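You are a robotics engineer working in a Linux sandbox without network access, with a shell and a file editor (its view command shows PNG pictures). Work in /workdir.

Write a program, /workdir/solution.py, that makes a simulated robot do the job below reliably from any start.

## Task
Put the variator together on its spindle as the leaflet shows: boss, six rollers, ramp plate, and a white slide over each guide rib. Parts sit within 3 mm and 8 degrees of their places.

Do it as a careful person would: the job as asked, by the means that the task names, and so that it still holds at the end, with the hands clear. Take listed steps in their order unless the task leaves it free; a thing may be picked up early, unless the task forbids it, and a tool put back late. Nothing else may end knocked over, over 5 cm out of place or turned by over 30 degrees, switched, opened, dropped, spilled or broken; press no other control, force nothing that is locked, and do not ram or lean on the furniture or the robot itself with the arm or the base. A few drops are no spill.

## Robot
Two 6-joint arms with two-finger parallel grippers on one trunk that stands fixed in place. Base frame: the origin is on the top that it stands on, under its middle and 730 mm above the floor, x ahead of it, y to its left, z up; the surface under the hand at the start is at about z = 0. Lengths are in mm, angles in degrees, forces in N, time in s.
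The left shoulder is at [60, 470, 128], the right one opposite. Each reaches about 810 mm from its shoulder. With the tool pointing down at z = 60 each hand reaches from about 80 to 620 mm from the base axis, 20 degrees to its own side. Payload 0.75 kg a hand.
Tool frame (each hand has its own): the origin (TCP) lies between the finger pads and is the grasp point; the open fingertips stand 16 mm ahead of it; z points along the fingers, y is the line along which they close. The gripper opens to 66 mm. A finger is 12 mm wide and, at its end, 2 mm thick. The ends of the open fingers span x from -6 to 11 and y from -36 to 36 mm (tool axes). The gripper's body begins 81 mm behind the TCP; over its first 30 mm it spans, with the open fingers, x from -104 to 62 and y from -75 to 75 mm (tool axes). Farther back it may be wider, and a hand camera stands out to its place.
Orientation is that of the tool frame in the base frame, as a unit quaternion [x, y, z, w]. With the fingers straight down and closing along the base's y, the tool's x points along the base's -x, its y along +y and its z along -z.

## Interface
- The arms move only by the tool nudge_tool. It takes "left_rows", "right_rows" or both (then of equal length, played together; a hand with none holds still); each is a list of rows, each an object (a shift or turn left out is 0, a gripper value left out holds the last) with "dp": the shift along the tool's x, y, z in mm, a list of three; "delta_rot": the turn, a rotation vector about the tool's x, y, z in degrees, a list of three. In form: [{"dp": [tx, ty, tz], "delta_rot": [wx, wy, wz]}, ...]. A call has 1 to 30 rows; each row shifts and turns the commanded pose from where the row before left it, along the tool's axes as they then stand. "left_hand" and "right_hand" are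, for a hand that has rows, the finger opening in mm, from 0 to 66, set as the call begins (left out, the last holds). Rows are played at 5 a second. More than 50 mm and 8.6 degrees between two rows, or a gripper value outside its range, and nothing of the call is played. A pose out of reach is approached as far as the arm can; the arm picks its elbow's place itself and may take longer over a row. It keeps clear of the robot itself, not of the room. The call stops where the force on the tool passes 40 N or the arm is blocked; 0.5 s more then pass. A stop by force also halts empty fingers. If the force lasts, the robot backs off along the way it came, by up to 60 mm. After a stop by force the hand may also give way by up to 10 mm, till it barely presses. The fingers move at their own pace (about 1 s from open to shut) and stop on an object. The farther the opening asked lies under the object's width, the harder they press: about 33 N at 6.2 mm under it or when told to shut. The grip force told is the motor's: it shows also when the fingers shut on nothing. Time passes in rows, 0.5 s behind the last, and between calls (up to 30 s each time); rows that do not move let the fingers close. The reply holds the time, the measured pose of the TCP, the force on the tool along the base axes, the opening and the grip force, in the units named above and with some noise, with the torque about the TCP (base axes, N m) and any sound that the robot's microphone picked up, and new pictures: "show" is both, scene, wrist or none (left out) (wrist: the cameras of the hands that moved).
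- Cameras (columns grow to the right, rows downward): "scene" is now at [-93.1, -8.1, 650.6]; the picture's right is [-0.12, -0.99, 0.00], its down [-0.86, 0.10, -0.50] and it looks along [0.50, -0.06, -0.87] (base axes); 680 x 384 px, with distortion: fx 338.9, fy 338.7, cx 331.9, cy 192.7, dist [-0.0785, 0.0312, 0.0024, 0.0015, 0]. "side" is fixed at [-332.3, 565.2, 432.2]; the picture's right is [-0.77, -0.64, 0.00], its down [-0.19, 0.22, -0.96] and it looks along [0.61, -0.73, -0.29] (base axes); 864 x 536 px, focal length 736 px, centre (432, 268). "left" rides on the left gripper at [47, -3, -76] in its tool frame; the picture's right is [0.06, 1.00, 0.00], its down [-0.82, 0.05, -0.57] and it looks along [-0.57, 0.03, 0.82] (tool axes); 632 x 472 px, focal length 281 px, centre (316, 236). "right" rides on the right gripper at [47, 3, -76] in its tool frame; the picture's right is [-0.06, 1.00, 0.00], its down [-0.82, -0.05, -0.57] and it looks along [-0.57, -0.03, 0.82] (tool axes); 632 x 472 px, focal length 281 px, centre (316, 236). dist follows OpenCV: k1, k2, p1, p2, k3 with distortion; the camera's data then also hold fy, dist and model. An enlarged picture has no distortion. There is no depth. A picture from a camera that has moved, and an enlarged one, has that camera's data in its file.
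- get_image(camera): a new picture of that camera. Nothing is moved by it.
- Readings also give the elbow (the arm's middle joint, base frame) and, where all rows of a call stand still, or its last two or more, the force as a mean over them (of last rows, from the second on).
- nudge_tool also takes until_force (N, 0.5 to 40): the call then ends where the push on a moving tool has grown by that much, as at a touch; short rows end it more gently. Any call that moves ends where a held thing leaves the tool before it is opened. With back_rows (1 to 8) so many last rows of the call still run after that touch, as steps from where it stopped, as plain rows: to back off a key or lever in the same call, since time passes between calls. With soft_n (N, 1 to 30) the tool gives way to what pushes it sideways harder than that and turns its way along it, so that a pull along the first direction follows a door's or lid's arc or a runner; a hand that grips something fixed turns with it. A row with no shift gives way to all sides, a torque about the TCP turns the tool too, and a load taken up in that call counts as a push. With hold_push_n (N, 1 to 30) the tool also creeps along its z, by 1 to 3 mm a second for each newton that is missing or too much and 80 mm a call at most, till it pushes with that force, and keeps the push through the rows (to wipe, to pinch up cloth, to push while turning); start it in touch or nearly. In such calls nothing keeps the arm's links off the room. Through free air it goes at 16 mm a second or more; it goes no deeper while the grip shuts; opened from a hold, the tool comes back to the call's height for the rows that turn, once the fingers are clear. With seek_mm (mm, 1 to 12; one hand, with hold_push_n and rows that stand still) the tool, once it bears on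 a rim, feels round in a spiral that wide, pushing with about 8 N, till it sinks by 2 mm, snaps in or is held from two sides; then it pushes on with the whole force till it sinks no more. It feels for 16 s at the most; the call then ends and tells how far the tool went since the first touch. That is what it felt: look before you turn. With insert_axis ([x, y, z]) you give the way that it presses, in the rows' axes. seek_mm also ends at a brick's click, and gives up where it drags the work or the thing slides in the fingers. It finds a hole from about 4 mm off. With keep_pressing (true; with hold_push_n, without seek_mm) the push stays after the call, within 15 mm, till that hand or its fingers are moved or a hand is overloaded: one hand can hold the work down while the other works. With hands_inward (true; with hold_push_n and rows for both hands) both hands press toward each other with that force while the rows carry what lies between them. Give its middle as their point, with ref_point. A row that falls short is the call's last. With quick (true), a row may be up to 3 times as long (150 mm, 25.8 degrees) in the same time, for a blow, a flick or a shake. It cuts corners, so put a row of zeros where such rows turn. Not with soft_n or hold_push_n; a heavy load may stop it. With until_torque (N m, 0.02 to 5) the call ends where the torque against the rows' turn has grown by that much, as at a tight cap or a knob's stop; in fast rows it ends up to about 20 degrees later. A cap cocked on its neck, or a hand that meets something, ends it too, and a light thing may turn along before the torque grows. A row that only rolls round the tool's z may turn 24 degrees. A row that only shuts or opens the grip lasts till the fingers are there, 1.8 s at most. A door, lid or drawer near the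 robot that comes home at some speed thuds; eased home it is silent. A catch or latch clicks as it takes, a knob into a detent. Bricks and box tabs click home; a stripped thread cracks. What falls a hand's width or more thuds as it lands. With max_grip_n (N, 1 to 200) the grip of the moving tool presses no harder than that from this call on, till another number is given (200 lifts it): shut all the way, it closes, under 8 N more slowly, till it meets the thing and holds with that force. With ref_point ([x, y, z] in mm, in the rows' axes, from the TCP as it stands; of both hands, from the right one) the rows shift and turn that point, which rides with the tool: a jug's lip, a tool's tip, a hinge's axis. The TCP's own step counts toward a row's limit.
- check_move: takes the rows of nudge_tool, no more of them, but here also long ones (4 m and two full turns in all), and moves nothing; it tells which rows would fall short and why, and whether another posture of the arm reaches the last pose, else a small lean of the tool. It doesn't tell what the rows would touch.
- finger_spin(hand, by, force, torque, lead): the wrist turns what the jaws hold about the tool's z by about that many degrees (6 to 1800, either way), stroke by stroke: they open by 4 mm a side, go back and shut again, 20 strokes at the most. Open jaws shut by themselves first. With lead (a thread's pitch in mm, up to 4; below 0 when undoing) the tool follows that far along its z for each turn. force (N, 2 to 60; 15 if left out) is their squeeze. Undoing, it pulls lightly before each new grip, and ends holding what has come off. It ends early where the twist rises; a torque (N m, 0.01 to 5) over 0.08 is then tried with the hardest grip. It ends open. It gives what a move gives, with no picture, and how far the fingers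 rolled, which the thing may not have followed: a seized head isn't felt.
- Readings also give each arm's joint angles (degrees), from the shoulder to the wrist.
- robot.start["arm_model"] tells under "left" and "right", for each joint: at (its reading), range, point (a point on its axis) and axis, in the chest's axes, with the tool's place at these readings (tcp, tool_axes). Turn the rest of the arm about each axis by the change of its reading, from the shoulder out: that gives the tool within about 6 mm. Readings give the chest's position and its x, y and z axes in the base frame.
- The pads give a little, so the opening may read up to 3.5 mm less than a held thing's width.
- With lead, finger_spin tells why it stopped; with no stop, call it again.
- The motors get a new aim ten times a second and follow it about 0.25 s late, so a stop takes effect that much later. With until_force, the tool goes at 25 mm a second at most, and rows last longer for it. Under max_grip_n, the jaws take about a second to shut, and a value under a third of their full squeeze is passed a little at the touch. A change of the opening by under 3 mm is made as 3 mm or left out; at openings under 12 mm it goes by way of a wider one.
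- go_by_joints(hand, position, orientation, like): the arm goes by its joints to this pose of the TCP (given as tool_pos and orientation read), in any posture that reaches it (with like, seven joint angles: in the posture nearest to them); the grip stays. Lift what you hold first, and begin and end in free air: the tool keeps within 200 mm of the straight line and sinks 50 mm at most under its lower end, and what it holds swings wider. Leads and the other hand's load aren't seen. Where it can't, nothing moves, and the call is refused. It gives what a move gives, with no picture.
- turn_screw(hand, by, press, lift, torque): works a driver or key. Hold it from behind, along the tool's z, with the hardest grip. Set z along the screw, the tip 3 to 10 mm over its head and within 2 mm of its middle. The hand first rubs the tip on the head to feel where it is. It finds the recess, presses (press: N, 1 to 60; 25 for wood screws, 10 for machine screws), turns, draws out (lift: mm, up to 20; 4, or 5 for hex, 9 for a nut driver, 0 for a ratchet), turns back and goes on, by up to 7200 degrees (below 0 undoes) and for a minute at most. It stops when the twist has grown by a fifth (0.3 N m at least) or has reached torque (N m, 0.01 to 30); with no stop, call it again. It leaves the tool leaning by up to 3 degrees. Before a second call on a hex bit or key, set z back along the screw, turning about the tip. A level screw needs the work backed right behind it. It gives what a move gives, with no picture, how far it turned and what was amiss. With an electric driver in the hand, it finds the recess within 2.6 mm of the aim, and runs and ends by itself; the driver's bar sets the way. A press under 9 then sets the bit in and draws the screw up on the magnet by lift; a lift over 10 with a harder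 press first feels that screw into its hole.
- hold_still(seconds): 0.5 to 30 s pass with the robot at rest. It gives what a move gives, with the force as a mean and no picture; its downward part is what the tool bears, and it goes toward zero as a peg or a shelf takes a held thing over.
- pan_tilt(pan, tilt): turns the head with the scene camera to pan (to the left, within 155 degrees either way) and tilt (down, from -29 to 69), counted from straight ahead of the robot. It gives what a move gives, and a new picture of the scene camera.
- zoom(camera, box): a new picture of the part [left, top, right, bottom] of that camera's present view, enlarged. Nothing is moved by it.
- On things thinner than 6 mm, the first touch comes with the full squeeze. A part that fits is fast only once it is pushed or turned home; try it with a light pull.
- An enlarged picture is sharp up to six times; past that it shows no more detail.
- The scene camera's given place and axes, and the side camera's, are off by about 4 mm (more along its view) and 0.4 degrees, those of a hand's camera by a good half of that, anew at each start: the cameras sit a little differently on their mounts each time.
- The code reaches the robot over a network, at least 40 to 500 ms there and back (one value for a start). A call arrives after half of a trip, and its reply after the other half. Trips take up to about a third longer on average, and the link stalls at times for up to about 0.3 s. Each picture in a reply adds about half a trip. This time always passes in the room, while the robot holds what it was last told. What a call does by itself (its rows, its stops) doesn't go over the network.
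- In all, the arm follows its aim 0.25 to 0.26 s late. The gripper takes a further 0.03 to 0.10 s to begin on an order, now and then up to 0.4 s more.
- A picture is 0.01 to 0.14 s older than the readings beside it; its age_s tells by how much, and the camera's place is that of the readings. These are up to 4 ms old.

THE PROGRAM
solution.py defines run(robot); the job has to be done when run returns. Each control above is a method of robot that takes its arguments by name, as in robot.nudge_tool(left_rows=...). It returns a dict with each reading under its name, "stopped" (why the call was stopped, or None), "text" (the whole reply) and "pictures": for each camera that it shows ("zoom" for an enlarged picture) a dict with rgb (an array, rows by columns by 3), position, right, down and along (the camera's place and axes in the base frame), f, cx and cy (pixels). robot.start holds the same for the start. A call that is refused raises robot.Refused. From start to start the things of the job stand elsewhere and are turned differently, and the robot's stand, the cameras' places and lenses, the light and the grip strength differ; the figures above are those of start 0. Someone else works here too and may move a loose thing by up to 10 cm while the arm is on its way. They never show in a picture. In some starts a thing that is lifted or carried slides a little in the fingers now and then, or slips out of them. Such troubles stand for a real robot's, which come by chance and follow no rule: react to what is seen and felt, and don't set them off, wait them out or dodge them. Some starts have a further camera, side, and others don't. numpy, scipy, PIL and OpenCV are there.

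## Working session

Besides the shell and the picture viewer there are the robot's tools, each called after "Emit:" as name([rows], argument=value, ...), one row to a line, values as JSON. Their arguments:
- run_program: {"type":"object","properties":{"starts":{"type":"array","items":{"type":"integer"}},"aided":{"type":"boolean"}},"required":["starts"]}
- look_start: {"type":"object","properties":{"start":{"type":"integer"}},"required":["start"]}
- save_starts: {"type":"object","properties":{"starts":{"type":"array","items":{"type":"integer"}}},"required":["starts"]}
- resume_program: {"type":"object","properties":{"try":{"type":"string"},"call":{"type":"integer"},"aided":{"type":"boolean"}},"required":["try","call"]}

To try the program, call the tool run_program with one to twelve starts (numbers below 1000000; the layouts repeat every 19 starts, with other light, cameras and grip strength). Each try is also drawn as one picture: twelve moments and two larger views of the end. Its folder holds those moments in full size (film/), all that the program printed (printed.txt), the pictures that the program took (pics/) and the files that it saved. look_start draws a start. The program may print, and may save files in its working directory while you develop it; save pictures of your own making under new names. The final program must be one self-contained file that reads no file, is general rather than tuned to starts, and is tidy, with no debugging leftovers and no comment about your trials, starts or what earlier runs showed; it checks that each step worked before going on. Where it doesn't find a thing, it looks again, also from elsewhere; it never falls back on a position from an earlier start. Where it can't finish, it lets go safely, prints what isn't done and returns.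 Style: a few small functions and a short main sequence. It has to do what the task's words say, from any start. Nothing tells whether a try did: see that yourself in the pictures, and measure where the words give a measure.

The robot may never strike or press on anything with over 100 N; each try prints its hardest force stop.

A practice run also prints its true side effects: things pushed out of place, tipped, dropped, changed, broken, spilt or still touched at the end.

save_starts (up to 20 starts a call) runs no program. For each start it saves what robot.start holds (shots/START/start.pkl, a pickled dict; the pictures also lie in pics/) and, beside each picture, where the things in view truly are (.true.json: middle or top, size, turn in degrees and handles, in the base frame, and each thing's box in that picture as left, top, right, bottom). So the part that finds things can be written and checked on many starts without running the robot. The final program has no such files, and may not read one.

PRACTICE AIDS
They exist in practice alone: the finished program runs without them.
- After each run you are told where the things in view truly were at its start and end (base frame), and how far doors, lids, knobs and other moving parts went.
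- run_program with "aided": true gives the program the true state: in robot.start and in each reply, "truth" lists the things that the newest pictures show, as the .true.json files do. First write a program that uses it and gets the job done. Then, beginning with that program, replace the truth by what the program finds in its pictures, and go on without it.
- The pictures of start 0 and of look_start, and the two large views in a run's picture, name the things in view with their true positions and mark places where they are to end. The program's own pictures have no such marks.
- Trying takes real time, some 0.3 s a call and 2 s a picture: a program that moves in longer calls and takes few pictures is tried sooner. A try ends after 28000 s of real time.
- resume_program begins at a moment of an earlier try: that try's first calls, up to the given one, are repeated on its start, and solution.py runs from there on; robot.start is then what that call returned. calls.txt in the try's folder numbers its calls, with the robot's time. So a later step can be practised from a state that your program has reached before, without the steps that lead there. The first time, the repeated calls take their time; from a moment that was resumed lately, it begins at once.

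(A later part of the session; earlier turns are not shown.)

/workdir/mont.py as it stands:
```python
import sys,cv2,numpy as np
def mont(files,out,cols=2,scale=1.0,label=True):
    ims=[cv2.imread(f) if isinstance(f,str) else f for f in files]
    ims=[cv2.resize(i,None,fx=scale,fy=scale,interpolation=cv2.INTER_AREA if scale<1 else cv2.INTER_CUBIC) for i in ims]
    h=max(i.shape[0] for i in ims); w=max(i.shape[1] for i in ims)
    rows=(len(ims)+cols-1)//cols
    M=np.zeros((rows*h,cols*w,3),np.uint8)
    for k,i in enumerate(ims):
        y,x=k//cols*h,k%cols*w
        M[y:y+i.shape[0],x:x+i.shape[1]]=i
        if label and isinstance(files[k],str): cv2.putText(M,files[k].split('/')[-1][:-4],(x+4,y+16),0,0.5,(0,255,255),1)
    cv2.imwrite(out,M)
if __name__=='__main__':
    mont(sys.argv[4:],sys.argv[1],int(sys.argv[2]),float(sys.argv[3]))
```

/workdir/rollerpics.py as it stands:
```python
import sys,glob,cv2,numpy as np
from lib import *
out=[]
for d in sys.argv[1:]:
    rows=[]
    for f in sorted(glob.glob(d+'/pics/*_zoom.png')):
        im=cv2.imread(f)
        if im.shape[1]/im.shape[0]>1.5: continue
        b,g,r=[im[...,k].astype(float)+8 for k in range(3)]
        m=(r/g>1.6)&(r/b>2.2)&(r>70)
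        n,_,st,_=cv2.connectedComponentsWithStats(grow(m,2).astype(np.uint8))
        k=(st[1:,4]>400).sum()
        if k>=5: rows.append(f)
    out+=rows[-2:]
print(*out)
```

View /workdir/v/m.png

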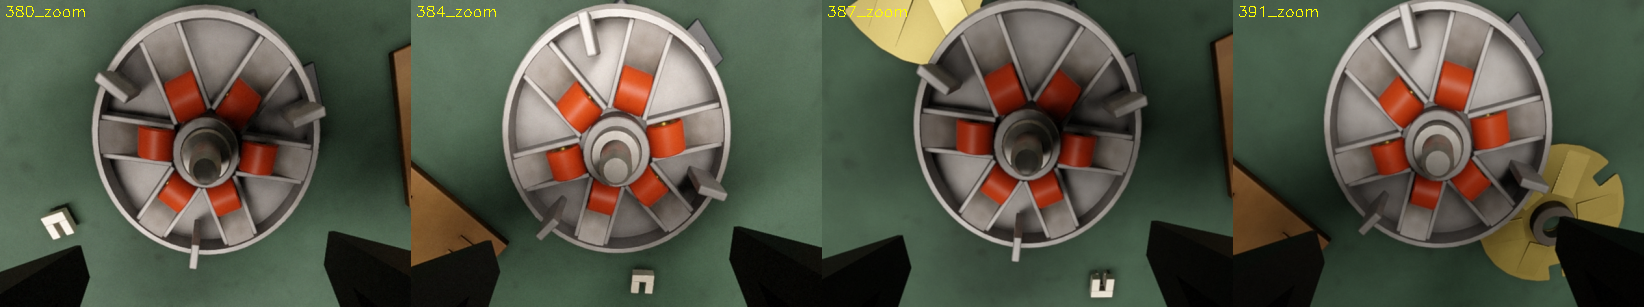

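Emit:
run_program(starts=[1020,1021,1022,1023,1024,1025,2002,2014,2029,2036])

```text
start 1020: the program ran to its end; ended at 685 s after 411 calls; force stops 0; side effects: none; picture: runs/057_start1020/film.png
truly, at the start (base frame, mm): variator boss middle [173.0, -60.0, 19.0], turned -11.0 degrees; ramp plate middle [429.0, -201.0, 7.0], turned 175.0 degrees; roller weight middle [99.0, -218.0, 9.0], turned 178.0 degrees; roller weight middle [182.0, -243.0, 9.0], turned -39.0 degrees; roller weight middle [230.0, -119.0, 9.0], turned 157.0 degrees; roller weight middle [123.0, -24.0, 9.0], turned 150.0 degrees; roller weight middle [457.0, -70.0, 7.0], turned -146.0 degrees; roller weight middle [265.0, -361.0, 9.0], turned -2.0 degrees; plate slide middle [446.0, -308.0, 8.0], turned 46.0 degrees; plate slide middle [181.0, 31.0, 8.0], turned 116.0 degrees; plate slide middle [407.0, -20.0, 8.0], turned -40.0 degrees; rocker carrier middle [395.0, 532.0, 21.0], turned -90.0 degrees; float bowl middle [282.0, 430.0, 22.0], turned -90.0 degrees; roller holder middle [292.0, -245.0, 5.0], turned -90.0 degrees; scrap tray middle [412.0, 370.0, 12.0], turned -90.0 degrees; bowl nut middle [327.0, 365.0, 7.0], turned -90.0 degrees
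truly, at the end (base frame, mm): variator boss middle [337.0, -70.0, 39.0], turned -159.0 degrees; ramp plate middle [337.0, -69.0, 65.0], turned -90.0 degrees; roller weight middle [350.0, -48.0, 43.0], turned 61.0 degrees; roller weight middle [363.0, -70.0, 43.0], turned 179.0 degrees; roller weight middle [324.0, -48.0, 43.0], turned -59.0 degrees; roller weight middle [351.0, -93.0, 43.0], turned 120.0 degrees; roller weight middle [325.0, -92.0, 43.0], turned 60.0 degrees; roller weight middle [312.0, -70.0, 43.0], turned 179.0 degrees; plate slide middle [337.0, -112.0, 62.0], turned -90.0 degrees; plate slide middle [373.0, -49.0, 62.0], turned 30.0 degrees; plate slide middle [301.0, -49.0, 62.0], turned 151.0 degrees; float bowl middle [282.0, 430.0, 22.0], turned -90.0 degrees; jet baffle middle [267.0, 360.0, 5.0], turned -90.0 degrees; bowl nut middle [327.0, 365.0, 7.0], turned -90.0 degrees; scrap tray middle [412.0, 370.0, 12.0], turned -90.0 degrees; roller holder middle [292.0, -245.0, 5.0], turned -90.0 degrees
Setback: the roller is not where it was

start 1021: the program ran to its end; ended at 672 s after 434 calls; force stops 0; side effects: none; picture: runs/057_start1021/film.png
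truly, at the start (base frame, mm): variator boss middle [481.0, -5.0, 19.0], turned 138.0 degrees; ramp plate middle [442.0, -362.0, 7.0], turned -23.0 degrees; roller weight middle [149.0, -87.0, 9.0], turned -76.0 degrees; roller weight middle [446.0, -53.0, 9.0], turned 177.0 degrees; roller weight middle [183.0, 54.0, 9.0], turned -78.0 degrees; roller weight middle [350.0, 10.0, 7.0], turned 158.0 degrees; roller weight middle [381.0, -259.0, 9.0], turned 164.0 degrees; roller weight middle [106.0, -135.0, 9.0], turned -108.0 degrees; plate slide middle [194.0, -115.0, 8.0], turned -79.0 degrees; plate slide middle [473.0, -127.0, 8.0], turned 54.0 degrees; plate slide middle [390.0, -199.0, 8.0], turned 3.0 degrees; new float middle [272.0, 135.0, 11.0], turned -90.0 degrees; roller holder middle [292.0, -245.0, 5.0], turned -90.0 degrees; cracked float middle [427.0, 230.0, 11.0], turned -90.0 degrees; jet baffle middle [267.0, 360.0, 5.0], turned -90.0 degrees; leaflet middle [629.0, -253.0, 133.0], turned -91.0 degrees
truly, at the end (base frame, mm): variator boss middle [337.0, -70.0, 39.0], turned -178.0 degrees; ramp plate middle [337.0, -70.0, 65.0], turned 30.0 degrees; roller weight middle [363.0, -70.0, 43.0], turned -180.0 degrees; roller weight middle [325.0, -92.0, 43.0], turned 59.0 degrees; roller weight middle [349.0, -92.0, 43.0], turned 118.0 degrees; roller weight middle [312.0, -70.0, 43.0], turned 1.0 degrees; roller weight middle [349.0, -48.0, 43.0], turned -120.0 degrees; plate slide middle [337.0, -111.0, 62.0], turned -90.0 degrees; plate slide middle [301.0, -49.0, 62.0], turned 150.0 degrees; plate slide middle [373.0, -49.0, 62.0], turned 30.0 degrees; float bowl middle [282.0, 430.0, 22.0], turned -90.0 degrees; jet baffle middle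 [267.0, 360.0, 5.0], turned -90.0 degrees; bowl nut middle [327.0, 365.0, 7.0], turned -90.0 degrees; scrap tray middle [412.0, 370.0, 12.0], turned -90.0 degrees; roller holder middle [292.0, -245.0, 5.0], turned -90.0 degrees; rocker carrier middle [395.0, 532.0, 21.0], turned -90.0 degrees

start 1022: the program ran to its end; ended at 768 s after 515 calls; force stops 0; side effects: none; picture: runs/057_start1022/film.png
truly, at the start (base frame, mm): variator boss middle [270.0, -1.0, 19.0], turned -39.0 degrees; ramp plate middle [430.0, -195.0, 7.0], turned 124.0 degrees; roller weight middle [240.0, -115.0, 9.0], turned -32.0 degrees; roller weight middle [371.0, -393.0, 9.0], turned 96.0 degrees; roller weight middle [121.0, -231.0, 9.0], turned 99.0 degrees; roller weight middle [158.0, -37.0, 9.0], turned -118.0 degrees; roller weight middle [414.0, 49.0, 9.0], turned 92.0 degrees; roller weight middle [461.0, 88.0, 9.0], turned 63.0 degrees; plate slide middle [453.0, 125.0, 8.0], turned -58.0 degrees; plate slide middle [494.0, -38.0, 8.0], turned 15.0 degrees; plate slide middle [215.0, -44.0, 8.0], turned -128.0 degrees; new float middle [272.0, 135.0, 11.0], turned -90.0 degrees; roller holder middle [292.0, -245.0, 5.0], turned -90.0 degrees; cracked float middle [427.0, 230.0, 11.0], turned -90.0 degrees; leaflet middle [626.0, -218.0, 133.0], turned -92.0 degrees; leaflet middle [621.0, 260.0, 133.0], turned -90.0 degrees
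truly, at the end (base frame, mm): variator boss middle [337.0, -70.0, 39.0], turned -161.0 degrees; ramp plate middle [337.0, -70.0, 65.0], turned -90.0 degrees; roller weight middle [362.0, -69.0, 43.0], turned 179.0 degrees; roller weight middle [312.0, -69.0, 43.0], turned 1.0 degrees; roller weight middle [349.0, -47.0, 43.0], turned 60.0 degrees; roller weight middle [324.0, -48.0, 43.0], turned -59.0 degrees; roller weight middle [350.0, -92.0, 43.0], turned -59.0 degrees; roller weight middle [323.0, -93.0, 43.0], turned 60.0 degrees; plate slide middle [301.0, -49.0, 62.0], turned 150.0 degrees; plate slide middle [373.0, -49.0, 62.0], turned 30.0 degrees; plate slide middle [337.0, -112.0, 62.0], turned -91.0 degrees; float bowl middle [282.0, 430.0, 22.0], turned -90.0 degrees; jet baffle middle [267.0, 360.0, 5.0], turned -90.0 degrees; bowl nut middle [327.0, 365.0, 7.0], turned -90.0 degrees; scrap tray middle [412.0, 370.0, 12.0], turned -90.0 degrees; roller holder middle [292.0, -245.0, 5.0], turned -90.0 degrees
Setback: the roller is not where it was
Setback: the slide does not go in

start 1023: the program ran to its end; ended at 688 s after 482 calls; force stops 0; side effects: none; picture: runs/057_start1023/film.png
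truly, at the start (base frame, mm): variator boss middle [133.0, -99.0, 19.0], turned -156.0 degrees; ramp plate middle [413.0, -233.0, 7.0], turned -91.0 degrees; roller weight middle [425.0, -32.0, 9.0], turned -14.0 degrees; roller weight middle [472.0, -66.0, 9.0], turned 92.0 degrees; roller weight middle [255.0, -120.0, 9.0], turned -156.0 degrees; roller weight middle [247.0, -350.0, 9.0], turned 154.0 degrees; roller weight middle [420.0, -349.0, 9.0], turned -55.0 degrees; roller weight middle [208.0, -156.0, 9.0], turned 75.0 degrees; plate slide middle [361.0, 70.0, 8.0], turned 67.0 degrees; plate slide middle [434.0, 7.0, 8.0], turned -139.0 degrees; plate slide middle [206.0, -21.0, 8.0], turned 28.0 degrees; new float middle [272.0, 135.0, 11.0], turned -90.0 degrees; roller holder middle [292.0, -245.0, 5.0], turned -90.0 degrees; cracked float middle [427.0, 230.0, 11.0], turned -90.0 degrees; leaflet middle [612.0, -218.0, 133.0], turned -86.0 degrees; jet baffle middle [267.0, 360.0, 5.0], turned -90.0 degrees
truly, at the end (base frame, mm): variator boss middle [337.0, -70.0, 39.0], turned -51.0 degrees; ramp plate middle [337.0, -70.0, 65.0], turned 149.0 degrees; roller weight middle [324.0, -92.0, 43.0], turned -120.0 degrees; roller weight middle [312.0, -70.0, 43.0], turned -2.0 degrees; roller weight middle [362.0, -70.0, 43.0], turned -180.0 degrees; roller weight middle [349.0, -48.0, 43.0], turned -120.0 degrees; roller weight middle [350.0, -92.0, 43.0], turned -60.0 degrees; roller weight middle [325.0, -48.0, 43.0], turned 120.0 degrees; plate slide middle [301.0, -49.0, 62.0], turned 151.0 degrees; plate slide middle [373.0, -49.0, 62.0], turned 30.0 degrees; plate slide middle [337.0, -111.0, 62.0], turned -90.0 degrees; float bowl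 middle [282.0, 430.0, 22.0], turned -90.0 degrees; jet baffle middle [267.0, 360.0, 5.0], turned -90.0 degrees; bowl nut middle [327.0, 365.0, 7.0], turned -90.0 degrees; scrap tray middle [412.0, 370.0, 12.0], turned -90.0 degrees; roller holder middle [292.0, -245.0, 5.0], turned -90.0 degrees

start 1024: the program ran to its end; ended at 723 s after 445 calls; force stops 0; side effects: none; picture: runs/057_start1024/film.png
truly, at the start (base frame, mm): variator boss middle [235.0, -176.0, 19.0], turned -171.0 degrees; ramp plate middle [426.0, -279.0, 7.0], turned -162.0 degrees; roller weight middle [486.0, -35.0, 9.0], turned -95.0 degrees; roller weight middle [304.0, 3.0, 9.0], turned -129.0 degrees; roller weight middle [387.0, -58.0, 9.0], turned 135.0 degrees; roller weight middle [424.0, 19.0, 9.0], turned 83.0 degrees; roller weight middle [170.0, -147.0, 9.0], turned 51.0 degrees; roller weight middle [160.0, -367.0, 9.0], turned 168.0 degrees; plate slide middle [172.0, -213.0, 8.0], turned 132.0 degrees; plate slide middle [272.0, -41.0, 8.0], turned -72.0 degrees; plate slide middle [321.0, 72.0, 8.0], turned 119.0 degrees; new float middle [272.0, 85.0, 11.0], turned -90.0 degrees; cracked float middle [427.0, 180.0, 11.0], turned -90.0 degrees; roller holder middle [292.0, -295.0, 5.0], turned -90.0 degrees; jet baffle middle [267.0, 310.0, 5.0], turned -90.0 degrees; bowl nut middle [327.0, 315.0, 7.0], turned -90.0 degrees
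truly, at the end (base frame, mm): variator boss middle [337.0, -120.0, 39.0], turned -173.0 degrees; ramp plate middle [337.0, -120.0, 65.0], turned -90.0 degrees; roller weight middle [324.0, -142.0, 43.0], turned 59.0 degrees; roller weight middle [312.0, -120.0, 43.0], turned 0.0 degrees; roller weight middle [362.0, -120.0, 43.0], turned 179.0 degrees; roller weight middle [350.0, -97.0, 43.0], turned 60.0 degrees; roller weight middle [350.0, -142.0, 43.0], turned 122.0 degrees; roller weight middle [324.0, -97.0, 43.0], turned -60.0 degrees; plate slide middle [337.0, -161.0, 62.0], turned -90.0 degrees; plate slide middle [373.0, -99.0, 62.0], turned 30.0 degrees; plate slide middle [300.0, -99.0, 62.0], turned 150.0 degrees; float bowl middle [282.0, 380.0, 22.0], turned -90.0 degrees; bowl nut middle [327.0, 315.0, 7.0], turned -90.0 degrees; jet baffle middle [267.0, 310.0, 5.0], turned -90.0 degrees; roller holder middle [292.0, -295.0, 5.0], turned -90.0 degrees; rocker carrier middle [395.0, 482.0, 21.0], turned -90.0 degrees

start 1025: the program ran to its end; ended at 805 s after 494 calls; force stops 0; side effects: none; picture: runs/057_start1025/film.png
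truly, at the start (base frame, mm): variator boss middle [457.0, 25.0, 19.0], turned 141.0 degrees; ramp plate middle [443.0, -335.0, 7.0], turned -171.0 degrees; roller weight middle [323.0, 58.0, 9.0], turned 136.0 degrees; roller weight middle [219.0, 28.0, 9.0], turned -65.0 degrees; roller weight middle [212.0, -98.0, 9.0], turned 27.0 degrees; roller weight middle [483.0, -118.0, 9.0], turned 169.0 degrees; roller weight middle [407.0, -189.0, 9.0], turned 39.0 degrees; roller weight middle [178.0, -219.0, 9.0], turned -179.0 degrees; plate slide middle [154.0, -125.0, 8.0], turned 86.0 degrees; plate slide middle [280.0, 10.0, 8.0], turned 27.0 degrees; plate slide middle [394.0, 95.0, 8.0], turned 66.0 degrees; new float middle [272.0, 135.0, 11.0], turned -90.0 degrees; roller holder middle [292.0, -245.0, 5.0], turned -90.0 degrees; cracked float middle [427.0, 230.0, 11.0], turned -90.0 degrees; leaflet middle [619.0, -198.0, 133.0], turned -92.0 degrees; leaflet middle [621.0, 260.0, 133.0], turned -90.0 degrees
truly, at the end (base frame, mm): variator boss middle [337.0, -70.0, 39.0], turned -59.0 degrees; ramp plate middle [337.0, -70.0, 65.0], turned 151.0 degrees; roller weight middle [350.0, -91.0, 43.0], turned 120.0 degrees; roller weight middle [349.0, -48.0, 43.0], turned 60.0 degrees; roller weight middle [363.0, -70.0, 43.0], turned -1.0 degrees; roller weight middle [325.0, -92.0, 43.0], turned 60.0 degrees; roller weight middle [312.0, -70.0, 43.0], turned -178.0 degrees; roller weight middle [324.0, -48.0, 43.0], turned -61.0 degrees; plate slide middle [337.0, -112.0, 62.0], turned -89.0 degrees; plate slide middle [373.0, -49.0, 62.0], turned 30.0 degrees; plate slide middle [301.0, -49.0, 62.0], turned 150.0 degrees; float bowl middle [282.0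, 430.0, 22.0], turned -90.0 degrees; jet baffle middle [267.0, 360.0, 5.0], turned -90.0 degrees; bowl nut middle [327.0, 365.0, 7.0], turned -90.0 degrees; scrap tray middle [412.0, 370.0, 12.0], turned -90.0 degrees; roller holder middle [292.0, -245.0, 5.0], turned -90.0 degrees

start 2002: the program ran to its end; ended at 630 s after 458 calls; force stops 0; side effects: none; picture: runs/057_start2002/film.png
truly, at the start (base frame, mm): variator boss middle [236.0, 80.0, 19.0], turned -171.0 degrees; ramp plate middle [381.0, -54.0, 7.0], turned 92.0 degrees; roller weight middle [340.0, -378.0, 9.0], turned -13.0 degrees; roller weight middle [380.0, -173.0, 7.0], turned 144.0 degrees; roller weight middle [131.0, -79.0, 9.0], turned 131.0 degrees; roller weight middle [428.0, -184.0, 9.0], turned 23.0 degrees; roller weight middle [363.0, -191.0, 7.0], turned -94.0 degrees; roller weight middle [29.0, -230.0, 9.0], turned 166.0 degrees; plate slide middle [83.0, -174.0, 8.0], turned 131.0 degrees; plate slide middle [165.0, -214.0, 8.0], turned 47.0 degrees; plate slide middle [170.0, -79.0, 8.0], turned -22.0 degrees; float bowl middle [232.0, 430.0, 22.0], turned -90.0 degrees; rocker carrier middle [345.0, 532.0, 21.0], turned -90.0 degrees; bowl nut middle [277.0, 365.0, 7.0], turned -90.0 degrees; scrap tray middle [362.0, 370.0, 12.0], turned -90.0 degrees; jet baffle middle [217.0, 360.0, 5.0], turned -90.0 degrees
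truly, at the end (base frame, mm): variator boss middle [287.0, -70.0, 39.0], turned -176.0 degrees; ramp plate middle [287.0, -70.0, 65.0], turned 30.0 degrees; roller weight middle [274.0, -91.0, 43.0], turned 60.0 degrees; roller weight middle [301.0, -93.0, 43.0], turned -60.0 degrees; roller weight middle [312.0, -70.0, 43.0], turned 180.0 degrees; roller weight middle [274.0, -48.0, 43.0], turned -61.0 degrees; roller weight middle [262.0, -70.0, 43.0], turned -180.0 degrees; roller weight middle [300.0, -48.0, 43.0], turned 61.0 degrees; plate slide middle [287.0, -112.0, 62.0], turned -90.0 degrees; plate slide middle [323.0, -50.0, 62.0], turned 30.0 degrees; plate slide middle [251.0, -49.0, 62.0], turned 150.0 degrees; float bowl middle [232.0, 430.0, 22.0], turned -90.0 degrees; bowl nut middle [277.0, 365.0, 7.0], turned -90.0 degrees; jet baffle middle [217.0, 360.0, 5.0], turned -90.0 degrees; scrap tray middle [362.0, 370.0, 12.0], turned -90.0 degrees; rocker carrier middle [345.0, 532.0, 21.0], turned -90.0 degrees

start 2014: the program ran to its end; ended at 692 s after 441 calls; force stops 0; side effects: none; picture: runs/057_start2014/film.png
truly, at the start (base frame, mm): variator boss middle [425.0, 161.0, 19.0], turned 76.0 degrees; ramp plate middle [179.0, -15.0, 7.0], turned 63.0 degrees; roller weight middle [157.0, -126.0, 9.0], turned 132.0 degrees; roller weight middle [374.0, -191.0, 9.0], turned -39.0 degrees; roller weight middle [371.0, -275.0, 9.0], turned -8.0 degrees; roller weight middle [248.0, -138.0, 9.0], turned -14.0 degrees; roller weight middle [416.0, -149.0, 9.0], turned -101.0 degrees; roller weight middle [193.0, -132.0, 9.0], turned -103.0 degrees; plate slide middle [436.0, -223.0, 8.0], turned 89.0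 degrees; plate slide middle [399.0, 76.0, 8.0], turned -41.0 degrees; plate slide middle [319.0, -2.0, 8.0], turned 101.0 degrees; new float middle [272.0, 135.0, 11.0], turned -90.0 degrees; roller holder middle [292.0, -245.0, 5.0], turned -90.0 degrees; cracked float middle [427.0, 230.0, 11.0], turned -90.0 degrees; leaflet middle [601.0, -186.0, 133.0], turned -88.0 degrees; jet baffle middle [267.0, 360.0, 5.0], turned -90.0 degrees
truly, at the end (base frame, mm): variator boss middle [337.0, -70.0, 39.0], turned 46.0 degrees; ramp plate middle [337.0, -70.0, 65.0], turned 31.0 degrees; roller weight middle [325.0, -48.0, 43.0], turned 119.0 degrees; roller weight middle [350.0, -92.0, 43.0], turned 119.0 degrees; roller weight middle [312.0, -70.0, 43.0], turned 180.0 degrees; roller weight middle [362.0, -70.0, 43.0], turned 0.0 degrees; roller weight middle [324.0, -91.0, 43.0], turned -118.0 degrees; roller weight middle [350.0, -48.0, 43.0], turned -119.0 degrees; plate slide middle [373.0, -49.0, 62.0], turned 30.0 degrees; plate slide middle [337.0, -112.0, 62.0], turned -90.0 degrees; plate slide middle [301.0, -49.0, 62.0], turned 150.0 degrees; float bowl middle [282.0, 430.0, 22.0], turned -90.0 degrees; jet baffle middle [267.0, 360.0, 5.0], turned -90.0 degrees; bowl nut middle [327.0, 365.0, 7.0], turned -90.0 degrees; scrap tray middle [412.0, 370.0, 12.0], turned -90.0 degrees; roller holder middle [292.0, -245.0, 5.0], turned -90.0 degrees
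Setback: the roller is not where it was

start 2029: the program ran to its end; ended at 702 s after 438 calls; force stops 0; side effects: none; picture: runs/057_start2029/film.png
truly, at the start (base frame, mm): variator boss middle [270.0, -1.0, 19.0], turned -39.0 degrees; ramp plate middle [430.0, -195.0, 7.0], turned 124.0 degrees; roller weight middle [240.0, -115.0, 9.0], turned -32.0 degrees; roller weight middle [371.0, -393.0, 9.0], turned 96.0 degrees; roller weight middle [121.0, -231.0, 9.0], turned 99.0 degrees; roller weight middle [158.0, -37.0, 9.0], turned -118.0 degrees; roller weight middle [414.0, 49.0, 9.0], turned 92.0 degrees; roller weight middle [461.0, 88.0, 9.0], turned 63.0 degrees; plate slide middle [453.0, 125.0, 8.0], turned -58.0 degrees; plate slide middle [494.0, -38.0, 8.0], turned 15.0 degrees; plate slide middle [215.0, -44.0, 8.0], turned -128.0 degrees; new float middle [272.0, 135.0, 11.0], turned -90.0 degrees; roller holder middle [292.0, -245.0, 5.0], turned -90.0 degrees; cracked float middle [427.0, 230.0, 11.0], turned -90.0 degrees; leaflet middle [621.0, 260.0, 133.0], turned -90.0 degrees; bowl nut middle [327.0, 365.0, 7.0], turned -90.0 degrees
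truly, at the end (base frame, mm): variator boss middle [337.0, -70.0, 39.0], turned -163.0 degrees; ramp plate middle [337.0, -70.0, 65.0], turned 31.0 degrees; roller weight middle [363.0, -70.0, 43.0], turned -180.0 degrees; roller weight middle [312.0, -70.0, 43.0], turned 1.0 degrees; roller weight middle [350.0, -48.0, 43.0], turned 60.0 degrees; roller weight middle [324.0, -48.0, 43.0], turned -60.0 degrees; roller weight middle [350.0, -92.0, 43.0], turned 119.0 degrees; roller weight middle [324.0, -92.0, 43.0], turned 60.0 degrees; plate slide middle [300.0, -49.0, 62.0], turned 150.0 degrees; plate slide middle [373.0, -49.0, 62.0], turned 30.0 degrees; plate slide middle [337.0, -111.0, 62.0], turned -90.0 degrees; float bowl middle [282.0, 430.0, 22.0], turned -90.0 degrees; jet baffle middle [267.0, 360.0, 5.0], turned -90.0 degrees; bowl nut middle [327.0, 365.0, 7.0], turned -90.0 degrees; scrap tray middle [412.0, 370.0, 12.0], turned -90.0 degrees; roller holder middle [292.0, -245.0, 5.0], turned -90.0 degrees

start 2036: the program ran to its end; ended at 754 s after 501 calls; force stops 0; side effects: none; picture: runs/057_start2036/film.png
truly, at the start (base frame, mm): variator boss middle [115.0, -166.0, 19.0], turned 86.0 degrees; ramp plate middle [404.0, -287.0, 7.0], turned -84.0 degrees; roller weight middle [460.0, -125.0, 9.0], turned 24.0 degrees; roller weight middle [421.0, -111.0, 9.0], turned -12.0 degrees; roller weight middle [319.0, 43.0, 9.0], turned -28.0 degrees; roller weight middle [254.0, -18.0, 9.0], turned 1.0 degrees; roller weight middle [188.0, -164.0, 9.0], turned 73.0 degrees; roller weight middle [425.0, -30.0, 9.0], turned -103.0 degrees; plate slide middle [371.0, -179.0, 8.0], turned -67.0 degrees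; plate slide middle [478.0, -192.0, 8.0], turned -162.0 degrees; plate slide middle [376.0, 61.0, 8.0], turned 25.0 degrees; new float middle [272.0, 135.0, 11.0], turned -90.0 degrees; roller holder middle [292.0, -245.0, 5.0], turned -90.0 degrees; cracked float middle [427.0, 230.0, 11.0], turned -90.0 degrees; leaflet middle [614.0, -213.0, 133.0], turned -94.0 degrees; jet baffle middle [267.0, 360.0, 5.0], turned -90.0 degrees
truly, at the end (base frame, mm): variator boss middle [337.0, -70.0, 39.0], turned 114.0 degrees; ramp plate middle [337.0, -70.0, 65.0], turned 31.0 degrees; roller weight middle [349.0, -92.0, 43.0], turned -59.0 degrees; roller weight middle [350.0, -48.0, 43.0], turned 60.0 degrees; roller weight middle [325.0, -48.0, 43.0], turned -60.0 degrees; roller weight middle [363.0, -70.0, 43.0], turned 0.0 degrees; roller weight middle [325.0, -92.0, 43.0], turned 59.0 degrees; plate slide middle [337.0, -111.0, 62.0], turned -89.0 degrees; plate slide middle [300.0, -49.0, 62.0], turned 150.0 degrees; plate slide middle [373.0, -49.0, 62.0], turned 30.0 degrees; float bowl middle [282.0, 430.0, 22.0], turned -90.0 degrees; jet baffle middle [267.0, 360.0, 5.0], turned -90.0 degrees; bowl nut middle [327.0, 365.0, 7.0], turned -90.0 degrees; scrap tray middle [412.0, 370.0, 12.0], turned -90.0 degrees; roller holder middle [292.0, -245.0, 5.0], turned -90.0 degrees; rocker carrier middle [395.0, 532.0, 21.0], turned -90.0 degrees
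```

```bash
cd /workdir; python3 mont.py v/m.png 4 0.65 $(python3 rollerpics.py runs/057_start1021 runs/057_start2036); md5sum solution.py runs/057_start2036/solution.py runs/055_start1007/solution.py; cat runs/05[567]_start[12]*/printed.txt | sort | uniq -c; for d in runs/05[567]_start[12]*; do [ -s $d/printed.txt ] && grep -l Setback $d/printed.txt; done | wc -l
```

```text
e567ad71141aa83608fdeb63362b236e  solution.py
e567ad71141aa83608fdeb63362b236e  runs/057_start2036/solution.py
e567ad71141aa83608fdeb63362b236e  runs/055_start1007/solution.py
      1 Setback: the fingers have not closed on the ramp plate
      8 Setback: the roller is not where it was
      2 Setback: the slide does not go in
10
```

View /workdir/v/m.png

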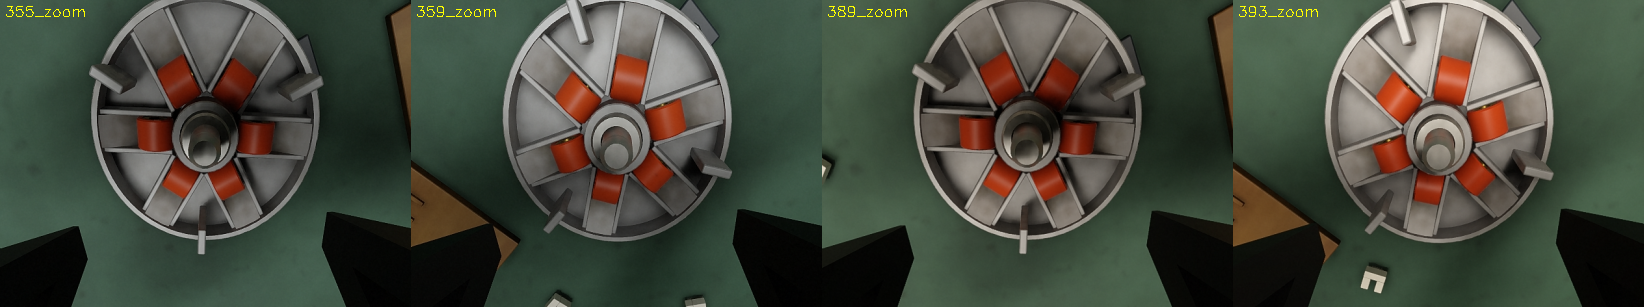

